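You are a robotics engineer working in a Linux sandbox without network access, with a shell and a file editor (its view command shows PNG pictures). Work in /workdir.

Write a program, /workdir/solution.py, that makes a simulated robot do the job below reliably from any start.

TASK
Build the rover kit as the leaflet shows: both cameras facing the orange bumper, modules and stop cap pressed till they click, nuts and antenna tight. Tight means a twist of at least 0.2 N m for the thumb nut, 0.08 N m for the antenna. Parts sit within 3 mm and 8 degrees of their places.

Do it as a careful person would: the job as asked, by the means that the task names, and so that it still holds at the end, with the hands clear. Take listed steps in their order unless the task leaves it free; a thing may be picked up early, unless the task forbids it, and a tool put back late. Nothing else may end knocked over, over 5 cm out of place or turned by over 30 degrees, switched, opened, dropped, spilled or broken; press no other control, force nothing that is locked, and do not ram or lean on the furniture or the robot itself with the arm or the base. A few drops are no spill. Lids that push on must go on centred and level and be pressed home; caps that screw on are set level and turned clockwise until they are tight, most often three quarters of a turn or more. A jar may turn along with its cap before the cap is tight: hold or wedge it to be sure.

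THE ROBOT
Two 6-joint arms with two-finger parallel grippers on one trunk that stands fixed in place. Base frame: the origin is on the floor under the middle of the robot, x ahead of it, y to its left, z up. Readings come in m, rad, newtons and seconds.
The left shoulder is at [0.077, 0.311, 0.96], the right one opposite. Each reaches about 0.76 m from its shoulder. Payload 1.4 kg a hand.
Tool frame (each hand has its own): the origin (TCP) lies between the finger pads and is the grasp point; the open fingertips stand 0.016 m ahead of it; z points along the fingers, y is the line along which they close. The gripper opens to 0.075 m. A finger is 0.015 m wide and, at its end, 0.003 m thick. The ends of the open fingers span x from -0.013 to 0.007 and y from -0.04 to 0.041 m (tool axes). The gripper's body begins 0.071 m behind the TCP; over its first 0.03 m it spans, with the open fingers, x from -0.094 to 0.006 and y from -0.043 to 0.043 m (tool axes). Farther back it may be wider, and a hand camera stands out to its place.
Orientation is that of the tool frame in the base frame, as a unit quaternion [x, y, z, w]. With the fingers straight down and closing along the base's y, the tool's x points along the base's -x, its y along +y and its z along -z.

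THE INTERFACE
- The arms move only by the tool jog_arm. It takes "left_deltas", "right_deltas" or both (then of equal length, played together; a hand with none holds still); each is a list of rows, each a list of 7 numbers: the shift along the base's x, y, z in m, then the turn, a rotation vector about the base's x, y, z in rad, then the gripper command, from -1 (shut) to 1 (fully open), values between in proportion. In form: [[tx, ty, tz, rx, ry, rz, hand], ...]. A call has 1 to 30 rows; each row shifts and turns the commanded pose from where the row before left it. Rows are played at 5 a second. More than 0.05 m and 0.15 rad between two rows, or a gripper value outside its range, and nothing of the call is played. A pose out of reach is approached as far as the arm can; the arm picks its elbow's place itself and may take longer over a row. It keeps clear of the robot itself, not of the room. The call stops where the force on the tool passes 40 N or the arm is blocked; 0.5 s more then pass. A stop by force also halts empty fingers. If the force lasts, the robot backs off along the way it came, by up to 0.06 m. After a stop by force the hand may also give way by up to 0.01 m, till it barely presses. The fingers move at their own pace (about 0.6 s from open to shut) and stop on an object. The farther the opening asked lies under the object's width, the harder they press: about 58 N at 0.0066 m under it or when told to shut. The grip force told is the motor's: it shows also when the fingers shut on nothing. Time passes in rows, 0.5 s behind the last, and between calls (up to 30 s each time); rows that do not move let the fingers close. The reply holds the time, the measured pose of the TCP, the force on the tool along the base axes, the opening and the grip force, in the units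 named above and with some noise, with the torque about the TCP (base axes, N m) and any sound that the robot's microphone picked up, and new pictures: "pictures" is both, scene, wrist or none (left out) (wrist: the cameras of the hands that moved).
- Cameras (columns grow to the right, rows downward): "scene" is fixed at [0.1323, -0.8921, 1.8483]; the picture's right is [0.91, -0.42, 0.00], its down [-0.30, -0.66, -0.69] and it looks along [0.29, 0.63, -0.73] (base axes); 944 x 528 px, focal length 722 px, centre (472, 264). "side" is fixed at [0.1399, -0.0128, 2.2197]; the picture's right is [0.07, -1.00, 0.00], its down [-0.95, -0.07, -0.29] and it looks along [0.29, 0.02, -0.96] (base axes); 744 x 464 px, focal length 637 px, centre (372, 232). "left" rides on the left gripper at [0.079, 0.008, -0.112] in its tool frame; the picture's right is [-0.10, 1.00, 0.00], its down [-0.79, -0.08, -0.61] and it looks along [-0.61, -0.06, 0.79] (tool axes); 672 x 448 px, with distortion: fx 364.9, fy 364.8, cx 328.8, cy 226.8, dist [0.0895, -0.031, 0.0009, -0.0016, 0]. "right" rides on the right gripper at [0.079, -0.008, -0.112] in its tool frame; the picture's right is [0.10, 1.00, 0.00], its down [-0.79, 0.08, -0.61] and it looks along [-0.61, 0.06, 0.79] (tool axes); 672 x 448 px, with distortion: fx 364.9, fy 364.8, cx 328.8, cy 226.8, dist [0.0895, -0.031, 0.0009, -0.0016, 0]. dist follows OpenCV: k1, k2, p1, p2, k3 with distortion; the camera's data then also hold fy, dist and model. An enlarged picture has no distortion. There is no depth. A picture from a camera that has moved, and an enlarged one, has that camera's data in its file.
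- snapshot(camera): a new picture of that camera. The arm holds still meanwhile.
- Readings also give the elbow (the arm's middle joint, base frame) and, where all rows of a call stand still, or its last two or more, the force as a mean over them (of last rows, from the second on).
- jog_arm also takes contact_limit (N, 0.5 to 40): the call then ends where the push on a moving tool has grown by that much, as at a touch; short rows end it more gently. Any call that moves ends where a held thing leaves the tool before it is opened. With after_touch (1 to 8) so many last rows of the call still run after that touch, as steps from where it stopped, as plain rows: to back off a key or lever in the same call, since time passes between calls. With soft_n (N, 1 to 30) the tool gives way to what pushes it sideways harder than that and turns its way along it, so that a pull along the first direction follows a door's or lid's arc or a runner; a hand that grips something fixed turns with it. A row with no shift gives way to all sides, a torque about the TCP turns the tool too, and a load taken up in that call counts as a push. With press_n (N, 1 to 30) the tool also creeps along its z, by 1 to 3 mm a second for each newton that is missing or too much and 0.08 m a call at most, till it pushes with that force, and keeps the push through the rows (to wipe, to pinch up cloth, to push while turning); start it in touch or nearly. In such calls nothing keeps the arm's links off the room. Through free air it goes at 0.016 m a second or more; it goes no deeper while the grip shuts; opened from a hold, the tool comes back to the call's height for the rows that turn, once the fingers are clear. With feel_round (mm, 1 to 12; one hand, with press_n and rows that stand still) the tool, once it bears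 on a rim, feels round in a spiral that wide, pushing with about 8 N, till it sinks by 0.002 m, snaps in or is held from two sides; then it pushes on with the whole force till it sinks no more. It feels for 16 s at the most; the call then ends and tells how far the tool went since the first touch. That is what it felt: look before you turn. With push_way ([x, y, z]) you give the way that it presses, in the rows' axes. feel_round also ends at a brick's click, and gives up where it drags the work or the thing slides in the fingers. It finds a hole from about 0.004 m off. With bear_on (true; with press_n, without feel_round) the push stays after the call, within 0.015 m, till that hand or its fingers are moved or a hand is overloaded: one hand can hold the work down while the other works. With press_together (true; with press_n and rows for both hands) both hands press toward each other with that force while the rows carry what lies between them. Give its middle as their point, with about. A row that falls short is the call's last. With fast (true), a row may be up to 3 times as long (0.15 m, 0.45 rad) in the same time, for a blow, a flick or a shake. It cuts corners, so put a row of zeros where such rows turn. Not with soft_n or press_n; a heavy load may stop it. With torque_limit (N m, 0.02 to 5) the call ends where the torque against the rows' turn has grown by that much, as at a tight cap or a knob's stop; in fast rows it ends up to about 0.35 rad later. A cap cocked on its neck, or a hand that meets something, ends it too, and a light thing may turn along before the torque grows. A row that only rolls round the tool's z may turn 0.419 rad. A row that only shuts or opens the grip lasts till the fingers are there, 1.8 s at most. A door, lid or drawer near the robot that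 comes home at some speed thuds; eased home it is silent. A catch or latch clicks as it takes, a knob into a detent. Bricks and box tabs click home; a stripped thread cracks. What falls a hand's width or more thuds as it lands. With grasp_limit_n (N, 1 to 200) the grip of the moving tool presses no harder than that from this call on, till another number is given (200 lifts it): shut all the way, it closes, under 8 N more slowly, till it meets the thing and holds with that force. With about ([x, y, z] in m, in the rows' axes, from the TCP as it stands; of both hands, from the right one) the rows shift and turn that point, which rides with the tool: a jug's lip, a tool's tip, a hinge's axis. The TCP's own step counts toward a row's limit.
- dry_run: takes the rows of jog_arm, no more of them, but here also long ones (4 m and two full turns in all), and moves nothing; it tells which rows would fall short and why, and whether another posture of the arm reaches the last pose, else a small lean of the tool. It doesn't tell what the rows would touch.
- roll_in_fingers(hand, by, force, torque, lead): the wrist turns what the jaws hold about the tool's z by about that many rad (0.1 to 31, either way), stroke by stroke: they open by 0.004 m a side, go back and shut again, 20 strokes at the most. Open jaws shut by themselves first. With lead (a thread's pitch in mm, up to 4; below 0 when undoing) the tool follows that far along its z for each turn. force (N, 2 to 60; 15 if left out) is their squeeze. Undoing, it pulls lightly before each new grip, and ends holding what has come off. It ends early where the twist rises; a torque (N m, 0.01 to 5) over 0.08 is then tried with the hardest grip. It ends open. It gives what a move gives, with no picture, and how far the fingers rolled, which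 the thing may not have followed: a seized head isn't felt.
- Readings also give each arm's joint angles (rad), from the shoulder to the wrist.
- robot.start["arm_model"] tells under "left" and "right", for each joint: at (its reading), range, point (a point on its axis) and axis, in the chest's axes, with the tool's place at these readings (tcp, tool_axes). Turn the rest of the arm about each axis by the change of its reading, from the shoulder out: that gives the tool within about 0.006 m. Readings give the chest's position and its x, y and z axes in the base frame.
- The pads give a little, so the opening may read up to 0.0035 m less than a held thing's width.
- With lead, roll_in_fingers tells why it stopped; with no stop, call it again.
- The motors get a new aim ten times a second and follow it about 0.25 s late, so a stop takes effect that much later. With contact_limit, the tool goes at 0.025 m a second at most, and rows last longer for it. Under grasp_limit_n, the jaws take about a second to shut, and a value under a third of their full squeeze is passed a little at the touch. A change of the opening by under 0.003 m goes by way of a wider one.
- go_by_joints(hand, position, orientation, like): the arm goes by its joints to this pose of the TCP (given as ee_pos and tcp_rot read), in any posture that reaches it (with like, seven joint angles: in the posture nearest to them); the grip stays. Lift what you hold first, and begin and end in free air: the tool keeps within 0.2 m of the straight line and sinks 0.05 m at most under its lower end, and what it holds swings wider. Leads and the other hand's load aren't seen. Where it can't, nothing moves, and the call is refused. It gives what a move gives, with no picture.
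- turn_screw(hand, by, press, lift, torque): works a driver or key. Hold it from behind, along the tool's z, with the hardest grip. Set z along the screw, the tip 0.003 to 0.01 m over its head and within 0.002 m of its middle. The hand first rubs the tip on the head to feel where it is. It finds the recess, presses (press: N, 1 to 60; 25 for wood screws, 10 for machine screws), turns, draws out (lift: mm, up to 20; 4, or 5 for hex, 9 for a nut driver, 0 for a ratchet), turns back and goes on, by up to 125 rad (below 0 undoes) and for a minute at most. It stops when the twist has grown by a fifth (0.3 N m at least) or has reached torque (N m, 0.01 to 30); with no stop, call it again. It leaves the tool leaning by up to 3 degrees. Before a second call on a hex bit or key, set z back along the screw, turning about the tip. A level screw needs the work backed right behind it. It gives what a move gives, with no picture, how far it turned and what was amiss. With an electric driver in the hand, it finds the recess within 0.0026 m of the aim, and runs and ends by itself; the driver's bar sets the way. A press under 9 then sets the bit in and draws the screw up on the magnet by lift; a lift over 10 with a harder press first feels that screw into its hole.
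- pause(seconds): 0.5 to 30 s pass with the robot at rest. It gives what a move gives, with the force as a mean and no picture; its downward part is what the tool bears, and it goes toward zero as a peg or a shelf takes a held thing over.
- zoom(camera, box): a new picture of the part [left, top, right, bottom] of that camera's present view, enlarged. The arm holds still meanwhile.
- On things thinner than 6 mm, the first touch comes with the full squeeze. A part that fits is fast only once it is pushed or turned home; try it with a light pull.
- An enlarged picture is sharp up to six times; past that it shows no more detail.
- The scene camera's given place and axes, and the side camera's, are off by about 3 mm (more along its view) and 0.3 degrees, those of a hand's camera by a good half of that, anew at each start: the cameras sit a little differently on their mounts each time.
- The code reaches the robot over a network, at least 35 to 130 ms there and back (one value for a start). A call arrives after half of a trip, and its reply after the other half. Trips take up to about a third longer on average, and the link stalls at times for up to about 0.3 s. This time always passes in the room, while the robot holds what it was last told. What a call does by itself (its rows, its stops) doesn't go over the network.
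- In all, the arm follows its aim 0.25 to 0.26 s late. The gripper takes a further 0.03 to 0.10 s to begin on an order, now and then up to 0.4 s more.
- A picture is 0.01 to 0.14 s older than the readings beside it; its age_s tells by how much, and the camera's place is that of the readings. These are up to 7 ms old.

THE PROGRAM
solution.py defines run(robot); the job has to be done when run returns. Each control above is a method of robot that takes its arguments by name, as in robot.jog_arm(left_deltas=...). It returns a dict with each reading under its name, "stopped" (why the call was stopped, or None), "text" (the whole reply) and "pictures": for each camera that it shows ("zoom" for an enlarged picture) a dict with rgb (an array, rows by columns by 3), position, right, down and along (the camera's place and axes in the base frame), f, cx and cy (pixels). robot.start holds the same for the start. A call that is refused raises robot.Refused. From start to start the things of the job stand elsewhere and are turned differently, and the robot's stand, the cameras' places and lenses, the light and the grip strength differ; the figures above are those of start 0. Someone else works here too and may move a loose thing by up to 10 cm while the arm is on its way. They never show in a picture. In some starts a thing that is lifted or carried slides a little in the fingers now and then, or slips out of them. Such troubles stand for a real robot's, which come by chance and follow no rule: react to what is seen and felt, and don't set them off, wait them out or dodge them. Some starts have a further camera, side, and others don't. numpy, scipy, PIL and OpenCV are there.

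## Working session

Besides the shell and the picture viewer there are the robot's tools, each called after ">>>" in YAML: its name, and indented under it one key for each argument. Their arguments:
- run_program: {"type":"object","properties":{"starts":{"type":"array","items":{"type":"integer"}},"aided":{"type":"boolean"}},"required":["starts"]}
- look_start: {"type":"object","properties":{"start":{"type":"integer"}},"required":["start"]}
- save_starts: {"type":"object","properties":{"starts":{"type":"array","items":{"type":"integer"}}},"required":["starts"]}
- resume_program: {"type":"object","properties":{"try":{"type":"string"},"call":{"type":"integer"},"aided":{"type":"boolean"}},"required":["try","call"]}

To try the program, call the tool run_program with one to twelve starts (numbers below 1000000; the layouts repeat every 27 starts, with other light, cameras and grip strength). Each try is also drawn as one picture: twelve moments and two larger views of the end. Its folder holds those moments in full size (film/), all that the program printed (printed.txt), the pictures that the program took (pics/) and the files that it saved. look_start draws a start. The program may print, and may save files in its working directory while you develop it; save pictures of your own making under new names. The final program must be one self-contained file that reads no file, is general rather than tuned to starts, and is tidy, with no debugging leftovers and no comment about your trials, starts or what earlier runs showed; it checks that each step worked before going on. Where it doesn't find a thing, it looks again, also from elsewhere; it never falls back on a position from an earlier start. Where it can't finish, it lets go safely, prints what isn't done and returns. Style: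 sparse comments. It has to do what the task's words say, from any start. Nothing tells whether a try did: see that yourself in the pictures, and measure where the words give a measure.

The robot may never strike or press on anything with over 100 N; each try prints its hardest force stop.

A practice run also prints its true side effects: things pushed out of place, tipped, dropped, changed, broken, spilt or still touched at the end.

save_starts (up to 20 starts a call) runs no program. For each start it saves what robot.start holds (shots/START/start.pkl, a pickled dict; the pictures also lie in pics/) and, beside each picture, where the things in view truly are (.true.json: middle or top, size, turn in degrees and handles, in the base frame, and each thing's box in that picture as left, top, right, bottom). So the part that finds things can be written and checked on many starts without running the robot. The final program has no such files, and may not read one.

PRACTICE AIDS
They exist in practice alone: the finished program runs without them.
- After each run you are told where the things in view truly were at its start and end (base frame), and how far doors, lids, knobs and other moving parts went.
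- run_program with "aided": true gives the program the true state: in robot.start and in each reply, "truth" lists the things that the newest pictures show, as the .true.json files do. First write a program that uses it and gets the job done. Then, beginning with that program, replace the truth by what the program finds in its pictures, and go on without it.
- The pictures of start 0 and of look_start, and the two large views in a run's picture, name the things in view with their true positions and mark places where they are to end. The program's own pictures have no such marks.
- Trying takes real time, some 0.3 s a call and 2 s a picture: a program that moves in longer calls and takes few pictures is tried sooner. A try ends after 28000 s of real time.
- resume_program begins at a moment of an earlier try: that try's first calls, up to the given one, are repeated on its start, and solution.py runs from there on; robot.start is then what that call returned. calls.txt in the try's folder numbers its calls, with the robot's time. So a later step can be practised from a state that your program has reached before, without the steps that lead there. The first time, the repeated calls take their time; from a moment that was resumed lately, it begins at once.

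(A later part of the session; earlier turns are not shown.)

```bash
cd /workdir; cat src/e_rig.py src/f_grips.py
```

```text
# ---------------------------------------------------------------- looking and moving

class Failed(Exception):
    pass


class NoWay(Failed):
    """The arm has no clear way to its goal."""


class Lost(Failed):
    """A part is not where it was thought to be."""

    def __init__(self, part, how='is not where it was'):
        super().__init__(f'the {part.name} {how}')


TABLE = Body('bench', Model().box(700, 0, 630, 2400, 680, 740, None, ''))
UNKNOWN = Body('unknown', Model().box(620, 0, 440, 1100, 740, 905, None, ''))


@lru_cache(None)
def surroundings(right=-440, left=560):
    """Where other things lie: behind the kit, and beyond these bounds (mm) on its two sides."""
    model = Model().box(620, right - 300, 470, 600, 740, 785, None, '').box(620, left + 240, 470, 480, 740, 800, None, '')
    return Body('surroundings', model.box(960, 0, 260, 2400, 740, 1050, None, ''))


class Rig:
    def __init__(self, robot):
        self.robot, self.belief, self.parts = robot, Belief(), []
        start = robot.start
        self.hands = [Hand(side, start, self.belief) for side in ('left', 'right')]
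        self.left, self.right = self.hands
        self.cameras = {h.side: Camera(h.side, start['pictures'][h.side], h.camera) for h in self.hands}
        for name in ('scene', 'side'):
            if name in start['pictures']:
                frame = Frame(camera_pose(start['pictures'][name]))
                self.belief.loosen(frame, spread(3, 5, 0.3, 0.3))
                self.cameras[name] = Camera(name, start['pictures'][name], frame)
        self.clicked, self.resting, self.stop = False, True, None

    def other(self, hand):
        return self.right if hand is self.left else self.left

    def named(self, name, index=0):
        return [b for b in self.parts if b.name == name][index]

    def holder(self, part):
        return next((h for h in self.hands if h.held is part), None)

    def scene(self):
        return [b for b in self.parts if b is not UNKNOWN] + [b for h in self.hands for b in [h.tool] + h.shape()[1:4]]

    def obstacles(self, hand, ignore=()):
        ys = [round(b.local[1, 3] / MM, -1) for b in self.parts if b.parent is None]
        fixed = [TABLE, surroundings(min(-440, min(ys) - 50), max(560, max(ys) + 90))]
        return [b for b in self.parts + fixed if b is not hand.held and b not in ignore]

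    def picture(self, name, point, size):
        camera = self.cameras[name]
        if not self.resting:
            self.call('pause', seconds=0.5)
        pic = self.listen(self.robot.zoom(camera=name, box=camera.box(point, size)))['pictures']['zoom']
        for hand in self.hands:
            if hand.side == name:
                hand.moved(inverse(inv(hand.origin) @ camera_pose(pic) @ inv(hand.mount)))
        if camera.gain is None:
            camera.gain = View(pic, camera.frame).balance()
        return View(pic, camera.frame, 1.0 if camera.gain is None else camera.gain)

    def listen(self, reply):
        for line in reply['text'].splitlines():
            for sound in re.findall('snap|click|pop', line) if line.startswith('heard') else []:
                self.clicked = sound != 'pop'
        return reply

    def call(self, name, **arguments):
        reply = self.listen(getattr(self.robot, name)(**arguments))
        self.resting = name == 'pause'
        for hand in self.hands:
            hand.note(reply)
        return reply

    def play(self, orders, **options):
        """Sends orders ({hand: list}); gives False if the robot stopped on the way."""
        rows = {hand: hand.rows(o) for hand, o in orders.items()}
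        n = max(map(len, rows.values()))
        for r in rows.values():
            r += [[0.0] * 6 + r[-1][6:]] * (n - len(r))
        for i in range(0, n, 30):
            self.stop = self.call('jog_arm', **{f'{h.side}_deltas': r[i:i + 30] for h, r in rows.items()}, **options)['stopped']
            if self.stop:
                for hand in rows:
                    hand.stopped()
                if any(hand.held for hand in rows):
                    self.call('pause', seconds=0.6)
                break
        for hand in self.hands:
            if hand.held and hand.grip == 0 and hand.width < min(0.4 * hand.span, 0.004):
                part, hand.held = hand.held, None
                self.belief.attach(part, None)
                raise Lost(part, 'slipped out')
        return not self.stop

    def follow(self, hand, path, push=None, **options):
        done = self.play({hand: hand.orders(path, push)}, **options)
        if done and push is None:
            hand.learn()
        return done

    def move(self, hand, goal, step=0.02):
        return self.follow(hand, steps(hand.T, goal, step))

    def settle(self, hand, goal, within=0.6 * MM, tries=4):
        for _ in range(tries):
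            d = gap(hand.T, goal)
            if np.linalg.norm(d[:3] * (1, 1, 0.5)) < within and np.linalg.norm(d[3:]) < 12 * within:
                break
            self.move(hand, goal)

    def grip(self, hand, width, force=200):
        hand.grip = width
        return self.play({hand: [hand.order]}, grasp_limit_n=force)

    def room(self, hand, T, width=None, ignore=(), most=0.02):
        shape = hand.shape(T, width)
        return clearance(shape[:1] + shape[2:], self.obstacles(hand, ignore), most)

    def apart(self, hand, T):
        return clearance(hand.shape(T), self.other(hand).shape(), 0.05)

    def route(self, hand, goal, width, margin):
        """Waypoints from where the hand stands to a pose, clear of everything; None if there is no way."""
        start, others = hand.T, self.other(hand).shape()
        ends = [(T[:3, 3], self.room(hand, T, w), self.apart(hand, T)) for T, w in ((start, hand.width), (goal, width))]
        least = min(0.03, hand.joints(start)[1] - 0.005)

        def free(T):
            far = [np.linalg.norm(T[:3, 3] - end[0]) for end in ends]
            room, apart = (min(k * margin, *(end[k] + 0.2 * max(0, d - 0.02) for end, d in zip(ends, far))) - MM for k in (1, 2))
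            wide = max(width, hand.width) if min(far) > 0.05 else hand.width if far[0] < far[1] else width
            return (hand.joints(T)[1] > least and self.room(hand, T, wide, most=room) >= room
                    and clearance(hand.shape(T), others, apart) >= apart)

        def clear(A, B):
            path = steps(A, B, 0.012, 0.08)
            return all(free(T) for k in (0, 4, 2, 6, 1, 5, 3, 7) for T in path[::-1][k::8])

        nodes = []
        for T in (start, goal):
            offsets = [(-back, 0, up) for up in (0, 0.025, 0.05, 0.09, 0.14, 0.2) for back in (0, 0.04, 0.09, 0.16) if up or back]
            offsets += [(ahead, side, up) for up in (0.01, 0.1) for ahead, side in ((0, -0.03), (0, 0.03), (0.03, 0))]
            nodes += [shifted(T, turn(heading_of(T) * UP) @ d) for d in offsets]
        for heading in np.radians([-30, -5, 20]) * hand.sign:
            for far, high in ((0.33, 0.0), (0.45, 0.05), (0.5, 0.12)):
                nodes.append(pose(apply(hand.origin, (far * np.cos(heading), far * np.sin(heading), high)), aim(heading, 2 * far - 0.1)))
        nodes = [start, goal] + [T for T in nodes if hand.joints(T)[1] > 0.1]
        places, ways = np.array([T[:3, 3] for T in nodes]), np.array([T[:3, :3].ravel() for T in nodes])
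        turns = cdist(ways, ways)
        cost = np.where(turns < 2.6, cdist(places, places) + 0.05 * turns + 0.03, np.inf)
        good = {0, 1}
        for _ in range(900):
            before = dijkstra(cost, indices=1, return_predecessors=True)[1]
            if before[0] < 0:
                return None
            chain = [0]
            while chain[-1] != 1:
                chain.append(before[chain[-1]])
            for item in chain + list(zip(chain, chain[1:])):
                if item not in good:
                    if not (clear(nodes[item[0]], nodes[item[1]]) if isinstance(item, tuple) else free(nodes[item])):
                        cost[item] = cost.T[item] = np.inf
                        break
                    good.add(item)
            else:
                return [nodes[i] for i in chain]

    def travel(self, hand, goal, width=None, again=True):
        width = hand.width if width is None else width
        for margin in (0.018, 0.010, 0.005) if self.apart(hand, goal) > 0.012 else ():
            route = self.route(hand, goal, width, margin)
            if route:
                break
        else:
            raise NoWay('no clear way for the arm')
        path = []
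        for A, B in zip(route, route[1:]):
            n = len(steps(A, B, 1.8 * margin, 0.1)) + 1
            s = (np.arange(n) + 1) / n
            path += [between(A, B, k) for k in 0.55 * s + 0.45 * (1 - np.cos(np.pi * s)) / 2]
        orders = hand.orders(path)
        if abs(width - hand.width) > 0.002:
            old, half, new = ([(0.012 - self.room(hand, T, w, most=0.012)) ** 2 for T in path] for w in np.linspace(hand.width, width, 3))
            k = min(range(1, len(path) + 1), key=lambda k: sum(old[:k]) + sum(half[max(0, k - 2):k]) + sum(new[max(0, k - 2):]))
            orders.insert(k, width)
        if self.play({hand: orders}):
            return hand.learn()
        if not again or 'left the tool' not in self.stop:
            raise Failed('the arm was stopped')
        self.travel(hand, goal, width, False)

    def viewpoint(self, hand, point, distance, heading, elevation):
        """The tool pose at which the hand's camera sees a point, just clear of the fingertips."""
        R = aim(heading, np.pi / 2 - elevation - 24 * DEG)
        sight = turn((0, 0, heading)) @ (np.cos(elevation), 0, -np.sin(elevation))
        return pose(point - distance * sight - R @ hand.mount[:3, 3], R)

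    def bearing(self, hand, point):
        return np.arctan2(point[1] - hand.origin[1, 3], point[0] - hand.origin[0, 3])


# ---------------------------------------------------------------- grips and seats

TIP = np.array([7, 0, 16]) * MM
TILTS = np.radians([44, 48, 40, 52, 36, 55, 32, 58, 28, 62, 24, 66, 16, 8])

# where the fingertips go on each part (x, y, z in mm), its width there, and the tool's heading on it
GRIPS = {
    'battery': [((0, 0, 13), 70, 90)],
    'driver': [((0, 0, 3), 50, 90)],
    'short spacer': [((0, 0, 18), 18, 90)],
    'long spacer': [((0, 0, 26), 18, 90)],
    'plywood deck': [((x, 4, 8), 3, 90) for x in (-40.5, 40.5)],
    'stereo camera': [((x, 0, z), 24, h) for x, z in ((0, 6), (-15, 6), (15, 6), (-30, 11), (30, 11)) for h in (0, 180)],
    'computer': [((x, 0, 14.5), 50, h) for x in (0, -15, 15) for h in (0, 180)],
    'top deck': [((0, -40, 7), 28, h) for h in (90, 70, 110, 50, 130)],
    'nut': [((0, 0, 3.5), 26, 90)],
    'lidar': [((0, 0, 5), 54, 90), ((0, 0, 11), 54, 90), ((0, 0, 24), 51, 90)],
    'stop cap': [((0, 0, 8), 30, 90)],
    'mast': [((0, 0, 48), 14, h) for h in (90, 0, 180)] + [((0, 0, 85), w, h) for w, h in ((40, 90), (22, 0), (22, 180))],
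    'antenna': [((0, 0, 21), 16, 90)],
}

# the part that carries it, its places there (mm), and how far above them it begins to go on
SEATS = {
    'driver': ('base', [(0, 30, 50)], 6.5),
    'battery': ('base', [(0, -35, 50)], 8.5),
    'short spacer': ('base', [(x, y, 50) for x, y in POSTS], 110),
    'plywood deck': ('base', [(0, 0, 86)], 74),
    'stereo camera': ('plywood deck', [(0, -63.8, 5)], 7),
    'computer': ('plywood deck', [(0, 20, 5)], 12),
    'long spacer': ('base', [(x, y, 91) for x, y in POSTS], 69),
    'top deck': ('base', [(0, 0, 141)], 19),
    'nut': ('base', [(x, y, 145.5) for x, y in POSTS], 14.5),
    'stop cap': ('top deck', [(0, 26, 6)], 6.3),
    'lidar': ('top deck', [(0, -40, 5)], 11),
    'antenna': ('top deck', [(46, 40, 8.8)], 7.2),
    'mast': ('top deck', [(-46, 40, 5)], 17.7),
}
CLICKS = ('driver', 'stereo camera', 'lidar', 'stop cap')
# the squeeze (N) with which it is run down, and the twist (N m) that makes it tight
THREADS = {'nut': (20, 0.42), 'antenna': (18, 0.15)}
SEATED = {'nut': 0.8 * MM, 'antenna': 0.6 * MM}


def hold_for(point, heading, tilt):
    """A part's pose in the tool's frame, with the fingertips just past a point of it."""
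    R = aim(heading, tilt)
    return inv(pose((np.array(point) + 3 * np.array([np.cos(heading), np.sin(heading), 0])) * MM - R @ TIP, R))


def heading_of(T):
    return np.arctan2(-T[0, 1], T[1, 1])


def opening(width):
    return min(OPEN, width + (14 if width > 5 * MM else 10) * MM)


@lru_cache(None)
def holds(name, model, tilt):
    """The ways to hold a part at this tilt in which only the pads touch it, each with the width gripped."""
    ways = [(hold_for(point, heading * DEG, tilt), width * MM) for point, width, heading in GRIPS[name]]
    return [(hold, width) for hold, width in ways
            if all(clearance([Body('gripper', gripper_model(round(w, 3), tips), inv(hold))], [Body(name, model)]) > MM
                   for w, tips in ((opening(width), True), (width + MM, False)))]


class Planner(Rig):
    def ease(self, hand, T, width, part, enough=0.0):
        """Up to 1: how much room the joints, the fingertips and the rest of the arm have there."""
        q, room = hand.joints(T)
        ease = min(1.0, room / 0.35, (q[2] / DEG + 67) / 18)
        others = self.obstacles(hand, [part])
        for tips, room in ((False, 9 * MM), (True, 2.4 * MM)):
            if ease > enough:
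                ease = min(ease, clearance([Body('gripper', gripper_model(round(width, 3), tips), T)], others, room) / room)
        return ease

    def stance(self, hand, part, hold, T, rise, width, enough=0.0):
        """The easiest tool pose at which the held part stands at T, and can rise from there."""
        poses = [T @ inv(hold)]
        if part.name in ROUND:
            swing = self.bearing(hand, T[:3, 3]) - heading_of(poses[0])
            poses = [swung(poses[0], T[:3, 3], (swing + a * DEG) * UP) for a in (0, 12, -12, 24, -24, 36, -36, 50, -50, 65, -65)]
        best = enough, None
        for G in poses:
            if best[0] > 0.97:
                break
            ease = 1.0
            for z in (rise, 0, rise / 2):
                ease = min(ease, self.ease(hand, shifted(G, z * UP), width, part, best[0])) if ease > best[0] else ease
            if ease > best[0] + 0.02 * (best[1] is not None):
                best = ease, G
        return best

    def plan(self, part, goal, rise, least=0.1):
        """The best way to carry a part there: ease, hand, the tool's pose at the part, and the width gripped."""
        best = least, None, None, None
        for tilt in TILTS:
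            handy = 1 - 0.6 * abs(tilt - TILTS[0])
            for hand in self.hands:
                for hold, width in holds(part.name, part.model, tilt):
                    enough = (best[0] + 0.02) / handy
                    there, G = self.stance(hand, part, hold, goal, rise, min(opening(width), width + 3 * MM), enough)
                    if G is not None:
                        here, G = self.stance(hand, part, hold, part.T, 0.055, opening(width), enough)
                    if G is not None:
                        best = handy * min(here, there), hand, G, width
        return best

    def ease_from(self, part, T, goal, rise, least):
        home = part.local
        part.put(T)
        ease = self.plan(part, goal, rise, least)[0]
        part.local = home
        return ease

    def touch(self, hand, paths, part, width, others=()):
        """The easiest way to set the fingertips on a point that rides on a part through these poses."""
        best = 0.0, None
        for point, poses in paths:
            for tilt in np.radians([28, 36, 44, 52, 58, 64]):
                for swing in np.radians([0, -15, 15, -30, 30]):
                    R = aim(self.bearing(hand, point) + swing, tilt)
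                    path = [T @ inv(poses[0]) @ pose(point - R @ TIP, R) for T in poses]
                    ease = min(0.75, clearance(hand.shape(path[0], 0.03), others, 0.03) / 0.03)
                    for T in path[::-max(1, len(path) // 3)] + path[:1]:
                        for z in (0.004, 0.03):
                            ease = min(ease, self.ease(hand, shifted(T, z * UP), width, part, best[0])) if ease > best[0] else ease
                    if ease > best[0] + 0.03:
                        best = ease, path
        return best

    def arc(self, hand, part, T):
        """Tool poses of the widest clockwise stroke round an upright part at T, if possible with the elbow well bent."""
        point, width = GRIPS[part.name][0][:2]
        best = []
        for least, elbow in ((0.55, -44), (0.4, -50), (0.3, -55)):
            for tilt in np.radians([44, 50, 56, 60, 64, 68]):
                run = []
                for heading in self.bearing(hand, T[:3, 3]) + np.radians(np.arange(80, -81, -4)):
                    G = pose(T[:3, 3]) @ inv(hold_for(point, heading, tilt))
                    free = hand.joints(G)[0][2] > elbow * DEG and self.ease(hand, G, opening(width * MM), part, least) > least
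                    run = run + [G] if free else []
                    best = max(best, run, key=len)
            if len(best) > 10:
                break
        return best[::2]

    def visible(self, part, T, eye, arms=()):
        """The share of a part at T that shows from a point."""
        marks = apply(T, part.model.points[::max(1, len(part.model.points) // 60)]) - eye
        depth = cast([b for b in self.parts if b is not part] + list(arms), eye, unit(marks))[0]
        return np.mean(depth > np.linalg.norm(marks, axis=1) - MM)

    def vantage(self, hand, part, poses):
        """A pose from which this hand sees a part well while the other takes it through these tool poses."""
        worker = self.other(hand)
        busy = [b for T in poses for b in worker.shape(T)]
        T = poses[-1] @ inv(worker.T) @ part.T if worker.held is part else part.T
        point, screens = apply(T, (0, 0, 0.005)), worker.shape(poses[-1])[:4]
        across = unit(point - (poses[-1] @ worker.mount)[:3, 3])
        options = [hand.T] + [self.viewpoint(hand, point, distance, self.bearing(hand, point) - hand.sign * swing * DEG, rise * DEG)
                              for distance in (0.3, 0.38, 0.46) for swing in (-15, 0, 15, 30, 45, 60) for rise in (14, 25, 38)]
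        scored = []
        for V in options:
            eye = V @ hand.mount
            sight = apply(inv(eye), point)
            if hand.joints(V)[1] > 0.15 and np.abs(sight[:2]).max() < 0.35 * sight[2]:
                seen = self.visible(part, T, eye[:3, 3], screens + hand.shape(V)[:1])
                angle = np.linalg.norm(np.cross(across, unit(point - eye[:3, 3])))
                scored.append((seen * angle / sight[2] ** 0.3 * (1.15 if V is options[0] else 1), V))
        for _, V in sorted(scored, key=lambda s: -s[0]):
            if self.room(hand, V) > 0.018 and clearance(hand.shape(V), busy, 0.05) > 0.04:
                return V
        return self.rest(hand)

    def rest(self, hand):
        return pose(hand.origin[:3, 3] + (0.3, 0.06 * hand.sign, 0.0), aim(0.2 * hand.sign, 30 * DEG))
```

```bash
cd /workdir; cat src/g_find.py src/i_job.py
```

```text
# ---------------------------------------------------------------- finding and following the parts

RACK = (('short spacer', -160), ('short spacer', -115), ('short spacer', -70), ('long spacer', -25), ('long spacer', 20),
        ('long spacer', 65), ('antenna', 110), ('mast', 161.5))
LOOSE = ('base', 'plywood deck', 'top deck', 'rack', 'computer', 'battery', 'driver', 'stereo camera', 'lidar', 'stop cap',
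         'nut', 'nut', 'nut')
TURNS = {'stereo camera': (180,), 'driver': (45, -45, 90), **dict.fromkeys(LOOSE[:3], (15, -15, 30, -30, 45, -45, 90, -90, 180))}
TWO_WAYS = ('driver', 'battery', 'computer')
DIM, SEEN, GOOD = 0.45, 0.58, 0.64
# The plywood deck tips about its two front spacers when the stereo camera is pushed on.
HINGE = np.array([0, -31, 0]) * MM


class Finder(Planner):
    def track(self, cameras, part, point, size, sigma, axes=None):
        return self.match([self.picture(name, point, size) for name in cameras], part, sigma, axes)

    def loose_deck(self, part):
        """The mounted plywood deck, if work on this part may tip it."""
        deck = self.named('plywood deck')
        return deck if part.name in (deck.name, 'stereo camera') and deck.parent is self.named('base') else None

    def leaps(self, part):
        """Sudden shifts to reckon with, as frames and their new places: the deck tips, a held part slides."""
        deck, leaps = self.loose_deck(part), []
        if deck:
            level = pose(np.array(SEATS[deck.name][1][0]) * MM)
            leaps += [(deck, swung(level, apply(level, HINGE), (a * DEG, 0, 0))) for a in (0, 3.5, 7)]
        if self.holder(part):
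            leaps += [(part, shifted(part.local, 0.008 * np.array([np.cos(a), 0, np.sin(a)]))) for a in np.arange(6) * np.pi / 3]
        return leaps

    def match(self, views, part, sigma, axes=None):
        """Fits a part that may have shifted by sigma, or by more; gives the share of its outline found."""
        start, deck = self.belief.save(), self.loose_deck(part)
        best = -1, 0, 0, start
        trials = [(1, None), (3, None), *((2, leap) for leap in self.leaps(part)), (8, None), (1, None)]
        for i, (wider, leap) in enumerate(trials):
            self.belief.restore(best[3] if i == len(trials) - 1 else start)
            if leap:
                leap[0].local = leap[1]
            self.belief.loosen(part, wider * sigma, axes=axes)
            self.belief.loosen(self.named('base'), (wider - 1) * spread(0.4, 0, 0, 0.3))
            if deck:
                self.belief.loosen(deck, np.r_[0, 0, 0, 0.6 * wider * DEG, 0, 0], axes=deck.T @ pose(HINGE))
            for hand in self.hands:
                self.belief.loosen(hand.tool, (wider - 1) * spread(0.5, 0.5, 0.1, 0.1))
            edges = fit(self.belief, views, self.parts, self.scene())
            share, whole = support(edges, part)[0], support(edges)[0]
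            twins = [b for b in self.parts if b.name == part.name and np.linalg.norm(gap(b.T, part.T)[:3]) < 0.01]
            if (share + whole) / 2 > best[0] + 0.04 and len(twins) == 1:
                best = (share + whole) / 2, min(share, whole + 0.25), whole, self.belief.save()
            if best[1] > 0.68 and best[2] > (0.7 if deck else GOOD):
                break
        self.belief.restore(best[3] if best[1] > DIM else start)
        return best[1]

    def size_of(self, part):
        return float(np.clip(2 * part.model.radius + 0.03, 0.09, 0.3))

    def sight(self, hands, part, side, up=0, lean=0):
        """Measures where a part lies."""
        sigma = spread(side, up, lean, 0 if part.name in ROUND else side)
        return self.track([h.side for h in hands], part, apply(part.T, part.model.middle), self.size_of(part), sigma)

    def watch(self, hands, part, slide=0.5):
        """Measures how a held part lies in the fingers; gives whether it was seen."""
        sigma = slide * np.array([MM, 0.3 * MM, MM, 0.5 * DEG, 2 * DEG, 0.5 * DEG])
        point = apply(part.T, part.model.middle * (1, 1, 0.5))
        share = self.track([h.side for h in hands], part, point, self.size_of(part), sigma, self.holder(part).T)
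        return share > DIM or slide < 3 and self.watch(hands, part, 3)

    def stand_aside(self):
        for hand in self.hands:
            T = pose(hand.origin[:3, 3] + (0.13, 0.2 * hand.sign, 0.02), aim(hand.sign, 5 * DEG))
            if np.linalg.norm(gap(hand.T, T)[:3]) > 0.02:
                self.travel(hand, T)

    def overlook(self, hand, point, swing, distance=0.34):
        for elevation in np.radians([55, 45, 35]):
            for far in (distance, distance + 0.08):
                V = self.viewpoint(hand, point, far, self.bearing(hand, point) - hand.sign * swing * DEG, elevation)
                if hand.joints(V)[1] > 0.15 and self.room(hand, V) > 0.018:
                    self.approach(hand, V)
                    return True
        return False

    def approach(self, hand, goal, width=None, later=()):
        """Travels to a pose; the other arm gives way if it is near that pose, the later ones or the way there."""
        other = self.other(hand)
        if min(self.apart(hand, T) for T in (goal, *later)) > 0.04:
            with suppress(NoWay):
                return self.travel(hand, goal, width)
        try:
            self.travel(other, self.rest(other))
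        except NoWay:
            self.travel(hand, self.rest(hand))
            self.travel(other, self.rest(other))
        self.travel(hand, goal, width)

    def confirm(self, part, camera, views, near, reach, deck=None):
        """Tries the places on the bench or on a deck that look like the part; keeps the one where its outline fits best."""
        group = [b for b in self.parts if part in b.chain()]
        others = [b for b in self.parts if b not in group and b.name not in ('bars', 'unknown')]
        start, level = self.belief.save(), deck.T[2, 3] + 5 * MM if deck else BENCH

        def trial(view, T, side, yaw):
            self.belief.restore(start)
            part.parent = deck
            part.put(T @ flat(0, 0, 0, np.pi * (part.name in TWO_WAYS and yaw_of(T) > 0)))
            self.belief.loosen(part, spread(side, 0.1, 0.05, 0 if part.name in ROUND else yaw), keep=0)
            edges = fit(self.belief, [view], group, self.scene())
            share, count = support(edges)
            marks = np.concatenate([e.support() for e in edges]).mean() if count > 25 and clearance([part], others) > -0.002 else -1
            return min(share, marks + 0.1), part.T, self.belief.save()

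        def better(old, new, margin):
            return new if new[0] > old[0] + margin else old

        best = 0, None, None
        for T in candidates(views, part.name, [b for b in self.scene() if b not in group], level):
            self.belief.restore(start)
            point = apply(T, part.model.middle)
            if near is not None and np.linalg.norm((point - near)[:2]) > reach:
                continue
            if any(b.model.distance(apply(inv(b.T), point[None]), 0.01) < 0.003 for b in others + [surroundings()] * (near is None)):
                continue
            view = self.picture(camera, point, 2 * part.model.radius + 0.05)
            found = trial(view, T, 6, 2 if part.name == 'rack' else 8)
            for a in TURNS.get(part.name, ()):
                if 0.2 < found[0] < (0.76 if part.name == 'driver' else GOOD) or part.name == 'stereo camera':
                    found = better(found, trial(view, T @ flat(0, 0, 0, a * DEG), 6, 8), 0.06 if a == 180 else 0.02)
            for a in (6, -6) * (part.name == 'base'):
                found = better(found, trial(view, found[1] @ flat(0, 0, 0, a * DEG), 2, 1.5), 0.02)
            best = better(best, found, 0)
            if best[0] > GOOD:
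                break
        self.belief.restore(best[2] if best[0] > SEEN else start)
        return best[0] > SEEN

    def tiles(self):
        return [self.picture('scene', np.array([0.6, y, BENCH]), 0.6) for y in (-0.33, 0.36, 0.02)]

    def find(self, part, near=None, reach=0.16):
        """Looks for a part, first with the scene camera, then from the hands."""
        if near is not None and self.confirm(part, 'scene', [self.picture('scene', near, 0.45)], near, reach):
            return
        spots = [near] * 3 if near is not None else []
        spots += [np.array([x, y, BENCH]) for x, y in ((0.5, -0.27), (0.5, 0.35), (0.65, -0.33), (0.65, 0.38), (0.55, -0.1), (0.55, 0.15))]
        for i, spot in enumerate(spots):
            hand = self.left if spot[1] > 0 else self.right
            if self.overlook(hand, spot, (0, 35, -25)[i % 3]):
                views = [self.picture(hand.side, spot, 1.0)]
                if self.confirm(part, hand.side, views, near if spot is near else None, reach):
                    return
        self.stand_aside()
        if not self.confirm(part, 'scene', self.tiles(), None, 0):
            raise Failed(f'the {part.name} is not to be seen')

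    def review(self, camera='scene', views=None):
        """Finds again whatever is no longer where it stood on the bench."""
        views = views or self.tiles()
        for part in [b for b in self.parts if b.name in LOOSE and b.parent is None]:
            start, point = self.belief.save(), apply(part.T, part.model.middle)
            self.belief.loosen(part, spread(1, 0, 0, 0.5))
            share, count = support(fit(self.belief, views, [b for b in self.parts if part in b.chain()], self.scene()))
            self.belief.restore(start)
            if count > 40 and share < DIM:
                if part.name != 'base' or self.track([camera], part, point, 0.3, spread(2, 0, 0, 1.5)) < SEEN:
                    self.confirm(part, camera, views, point, 0.16)

    def spot(self, part, places, hand=None):
        """Looks for a part at these places (parent, pose on it), with the scene camera or from a hand."""
        for parent, local in places:
            point = apply(local if parent is None else parent.T @ local, part.model.middle)
            if hand is None or self.overlook(hand, point, 15, 0.26):
                start = self.belief.save()
                part.parent, part.local = parent, local
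                self.belief.loosen(part, spread(0.5, 0.5, 0.3, 0.3), keep=0)
                sigma = spread(1.5, 2, 1, 0 if part.name in ROUND else 1.5)
                if self.track([hand.side if hand else 'scene'], part, point, self.size_of(part), sigma) > SEEN:
                    return True
                self.belief.restore(start)
        return False

    def recover(self, part, places):
        """Finds a lost part: where it was last thought to be, at these places, on the top deck or on the bench."""
        self.stand_aside()
        self.review()
        places, point = [(part.parent, part.local), *places], apply(part.T, part.model.middle)
        deck = self.named('top deck')
        for hand in (None, self.left if point[1] > 0 else self.right):
            if self.spot(part, places, hand):
                return
            if deck.parent and part.name in ROUND and (hand is None or self.overlook(hand, deck.T[:3, 3], 15, 0.26)):
                camera = hand.side if hand else 'scene'
                if self.confirm(part, camera, [self.picture(camera, deck.T[:3, 3], 0.3)], deck.T[:3, 3], 0.1, deck):
                    return
        self.find(part, point * (1, 1, 0) + BENCH * UP)

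    def add(self, name, local=None, parent=None):
        part = Body(name, self.models[name], local, parent)
        self.parts.append(part)
        self.belief.loosen(part, spread(0.7, 0.1, 0.1, 0 if name in ROUND else 1))
        return part

    def recognize(self, hand, point):
        """Fits what the hand's camera sees to the known parts, which tells how the arm's readings are off."""
        views, start = [self.picture(hand.side, point, 1.0)], self.belief.save()
        best = SEEN, start
        for scale in (0, 2, 3):
            self.belief.restore(start)
            if scale:
                hand.mistrust(scale)
            share = support(fit(self.belief, views, self.parts, self.scene(), 1500 + 2000 * scale))[0]
            if share > best[0] + 0.02 * (best[1] is not start):
                best = share, self.belief.save()
            if best[0] > 0.7:
                break
        self.belief.restore(best[1])
        return best[1] is not start

    def calibrate(self, hand):
        point = np.array([0.56, 0.28 * hand.sign, BENCH])
        if not any(self.overlook(hand, point, swing) and self.recognize(hand, point) for swing in (0, 20, -15)):
            raise Failed('the parts are not to be made out from the hand')
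        self.review(hand.side, [self.picture(hand.side, point, 1.0)])
        point = apply(self.named('base').T, 0.05 * UP)
        any(self.overlook(hand, point, swing) and self.recognize(hand, point) for swing in (40, 10, 25))

    def survey(self):
        self.models, self.parts = kit_models(), [UNKNOWN]
        self.stand_aside()
        self.parts, views, missing = [], self.tiles(), []
        for name in LOOSE:
            part = self.add(name, flat(2, 0, 0))
            for small, x in RACK if name == 'rack' else []:
                self.add(small, flat(x * MM, 0, 8 * MM), part)
            if not self.confirm(part, 'scene', views, None, 0):
                missing.append(part)
        self.parts += [UNKNOWN] * any(b.name in ('base', 'rack') for b in missing)
        for hand in self.hands:
            self.calibrate(hand)
        for part in missing:
            self.find(part)
        self.parts = [b for b in self.parts if b is not UNKNOWN]
        for name in ('plywood deck', 'top deck'):
            self.add('bars', shifted(self.named(name).T, -0.016 * UP))


# ---------------------------------------------------------------- the job

class Builder(Worker):
    def post_grips(self, hand, base, post, poses, low):
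        """Ways to hold a post while the base goes through these poses: (ease, tool poses), best first."""
        found, home = [], base.local
        for z in (low, low + 15, low + 30):
            points = [apply(T, np.array([*post, z]) * MM) for T in poses]
            for tilt in np.radians([52, 58, 64, 46, 40]):
                for swing in np.radians([-10, 5, 20, 35, 48, -22]) * -hand.sign:
                    path = [pose(p, aim(self.bearing(hand, p) + swing, tilt)) for p in points]
                    ease = 1.0
                    for k in (0, -1, len(poses) // 2):
                        base.local = poses[k]
                        ease = min(ease, self.ease(hand, path[k], 0.024, None, 0.2)) if ease > 0.2 else ease
                    found.append((ease - (z - low) / 300, path))
        base.local = home
        return sorted(found, key=lambda f: -f[0])[:8]

    def shift_base(self, goal, low):
        """Slides and turns the base on the bench, with a hand on each side post."""
        base = self.named('base')
        poses = [base.T] + steps(base.T, goal, 0.005, 0.05)
        pairs = [(min(a, b, min(clearance(self.left.shape(A[k], 0.024), self.right.shape(B[k], 0.024), 0.03) for k in (0, -1)) / 0.03), A, B)
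                 for a, A in self.post_grips(self.left, base, POSTS[0], poses, low)[:4]
                 for b, B in self.post_grips(self.right, base, POSTS[1], poses, low)[:4]]
        ease, *paths = max(pairs, key=lambda p: p[0])
        if ease < 0.2:
            raise Failed('the base is out of reach')
        paths = dict(zip(self.hands, paths))
        holds = {hand: inv(base.T) @ path[0] for hand, path in paths.items()}

        def behind(T):
            return shifted(T, -0.03 * T[:3, 2])

        for hand in self.hands:
            go = self.approach if hand is self.left else self.travel
            go(hand, behind(base.T @ holds[hand]), 0.024)
            if self.track([hand.side], base, apply(base.T, (0, 0, 0.08)), 0.3, spread(0.5, 0, 0, 0.3)) < DIM:
                raise Lost(base)
            self.move(hand, base.T @ holds[hand], 0.008)
        for hand in self.hands:
            hand.grip = 0
        self.play({hand: [hand.order] for hand in self.hands}, grasp_limit_n=20)
        marks = [apply(inv(base.T), hand.T[:3, 3]) for hand in self.hands]
        pushes = {hand: np.array([np.r_[3 * unit(B[:3, 3] - A[:3, 3]), 0, 0, 0] for A, B in zip(path, path[1:])]) for hand, path in paths.items()}
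        self.play({hand: hand.orders(path[1:], pushes[hand] * np.minimum(1, np.arange(1, len(path))[:, None] / 3), False) for hand, path in paths.items()})
        for _ in range(4):
            if max(np.linalg.norm(gap(hand.T, path[-1])[:2]) for hand, path in paths.items()) < 0.004:
                break
            self.play({hand: [displaced(hand.order, s * gap(hand.T, path[-1])) for s in (0.45, 0.9)] for hand, path in paths.items()})
        self.play({hand: hand.orders([hand.T] * 3) for hand in self.hands})
        was, now = marks[1] - marks[0], self.right.T[:3, 3] - self.left.T[:3, 3]
        T = flat(0, 0, BENCH, np.arctan2(now[1], now[0]) - np.arctan2(was[1], was[0]))
        base.local = shifted(T, ((self.left.T[:3, 3] + self.right.T[:3, 3]) / 2 - apply(T, np.mean(marks, 0))) * (1, 1, 0))
        for hand in self.hands:
            hand.grip = 0.024
        self.play({hand: [hand.order] for hand in self.hands}, grasp_limit_n=200)
        self.play({hand: hand.orders(steps(hand.T, behind(hand.T), 0.008)) for hand in self.hands})
        if self.track(('left', 'right'), base, apply(base.T, (0, 0, 0.08)), 0.3, spread(2, 0, 0, 1.5)) < DIM:
            raise Lost(base)

    def place_base(self, yaw, low):
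        """Brings the base as near to the robot as the rack allows, turned so that the next parts can be reached."""
        base = self.named('base')
        others = [b for b in self.parts if base not in b.chain()]
        for _ in range(5):
            goals = [flat(x, y, BENCH, yaw * DEG) for x in np.arange(0.56, 0.7, 0.003) for y in (0.04, 0.03, 0.05)]
            goal = next((T for T in goals if clearance([Body('', base.model, T)], others, 0.012) > 0.011), flat(*base.T[:3, 3], yaw * DEG))
            d = gap(base.T, goal)
            if np.linalg.norm(d[:2]) < 0.008 and abs(d[5]) < 5 * DEG:
                break
            try:
                self.shift_base(between(base.T, goal, 1 / np.ceil(abs(d[5]) + 0.001)), low)
            except Lost:
                self.recover(base, [])

    def install(self, name, index=0):
        """Sets the next part of this kind on its seat and makes it fast."""
        seat, entry = self.seat(name, index)
        base = self.named('base')
        part = next(b for b in self.parts if b.name == name and base not in b.chain())
        self.home, self.clicked, lost = (part.parent, part.local), False, False
        for attempt in range(7):
            try:
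                if lost:
                    self.recover(part, [(seat.parent, shifted(seat.local, 0.002 * UP)), self.home])
                    lost = False
                elif attempt:
                    self.review()
                fast = name in CLICKS or name in THREADS
                if self.holder(part) or not (self.started(part, seat, entry) if fast else self.seated(part, seat)):
                    self.mount(part, seat, entry)
                if self.started(part, seat, entry):
                    self.fasten(part, seat)
                if self.seated(part, seat) and (self.clicked or name not in CLICKS):
                    return
            except Failed as trouble:
                print(trouble)
                lost = lost or isinstance(trouble, Lost)
        raise Failed(f'the {name} could not be fitted')

    def seated(self, part, seat):
        d = self.off(part, seat)
        square = lean_of(part.T) < 5 * DEG and (part.name in ROUND or abs(d[5]) < 6 * DEG)
        return square and np.linalg.norm(d[:2]) < 0.003 and d[2] < SEATED.get(part.name, 2.5 * MM)

    def steps(self):
        def fit_on(name, index=0):
            return name, lambda: self.install(name, index)

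        yield 'look round', self.survey
        yield 'base', lambda: self.place_base(-115, 75)
        yield from (fit_on('driver'), fit_on('battery'))
        yield from (fit_on('short spacer', i) for i in (2, 1, 0))
        yield from (fit_on('plywood deck'), fit_on('stereo camera'))
        yield 'turn of the base', lambda: self.place_base(-28, 110)
        yield fit_on('computer')
        yield from (fit_on('long spacer', i) for i in (2, 1, 0))
        yield fit_on('top deck')
        yield from (fit_on('nut', i) for i in (2, 1, 0))
        yield from (fit_on(name) for name in ('stop cap', 'lidar', 'antenna', 'mast'))

    def put_away(self, hand):
        """Sets down what a hand still holds."""
        part = hand.held
        for spot in [Frame(self.home[1], self.home[0])] + self.spots(part):
            if hand.held and self.stance(hand, part, part.local, spot.T, 0.02, hand.width + 3 * MM, 0.2)[1] is not None:
                with suppress(Failed):
                    self.set_down(hand, part, spot)

    def finish(self):
        for hand in self.hands:
            if hand.held:
                self.put_away(hand)
            with suppress(Failed):
                self.approach(hand, self.rest(hand))


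def run(robot):
    builder = Builder(robot)
    todo = list(builder.steps())
    try:
        while todo:
            todo[0][1]()
            todo.pop(0)
    except (Failed, robot.Refused) as trouble:
        print(f'Stopped: {trouble}. Not done: {", ".join(name for name, _ in todo)}.')
    builder.finish()
    if not todo:
        print('The rover is built.')
```

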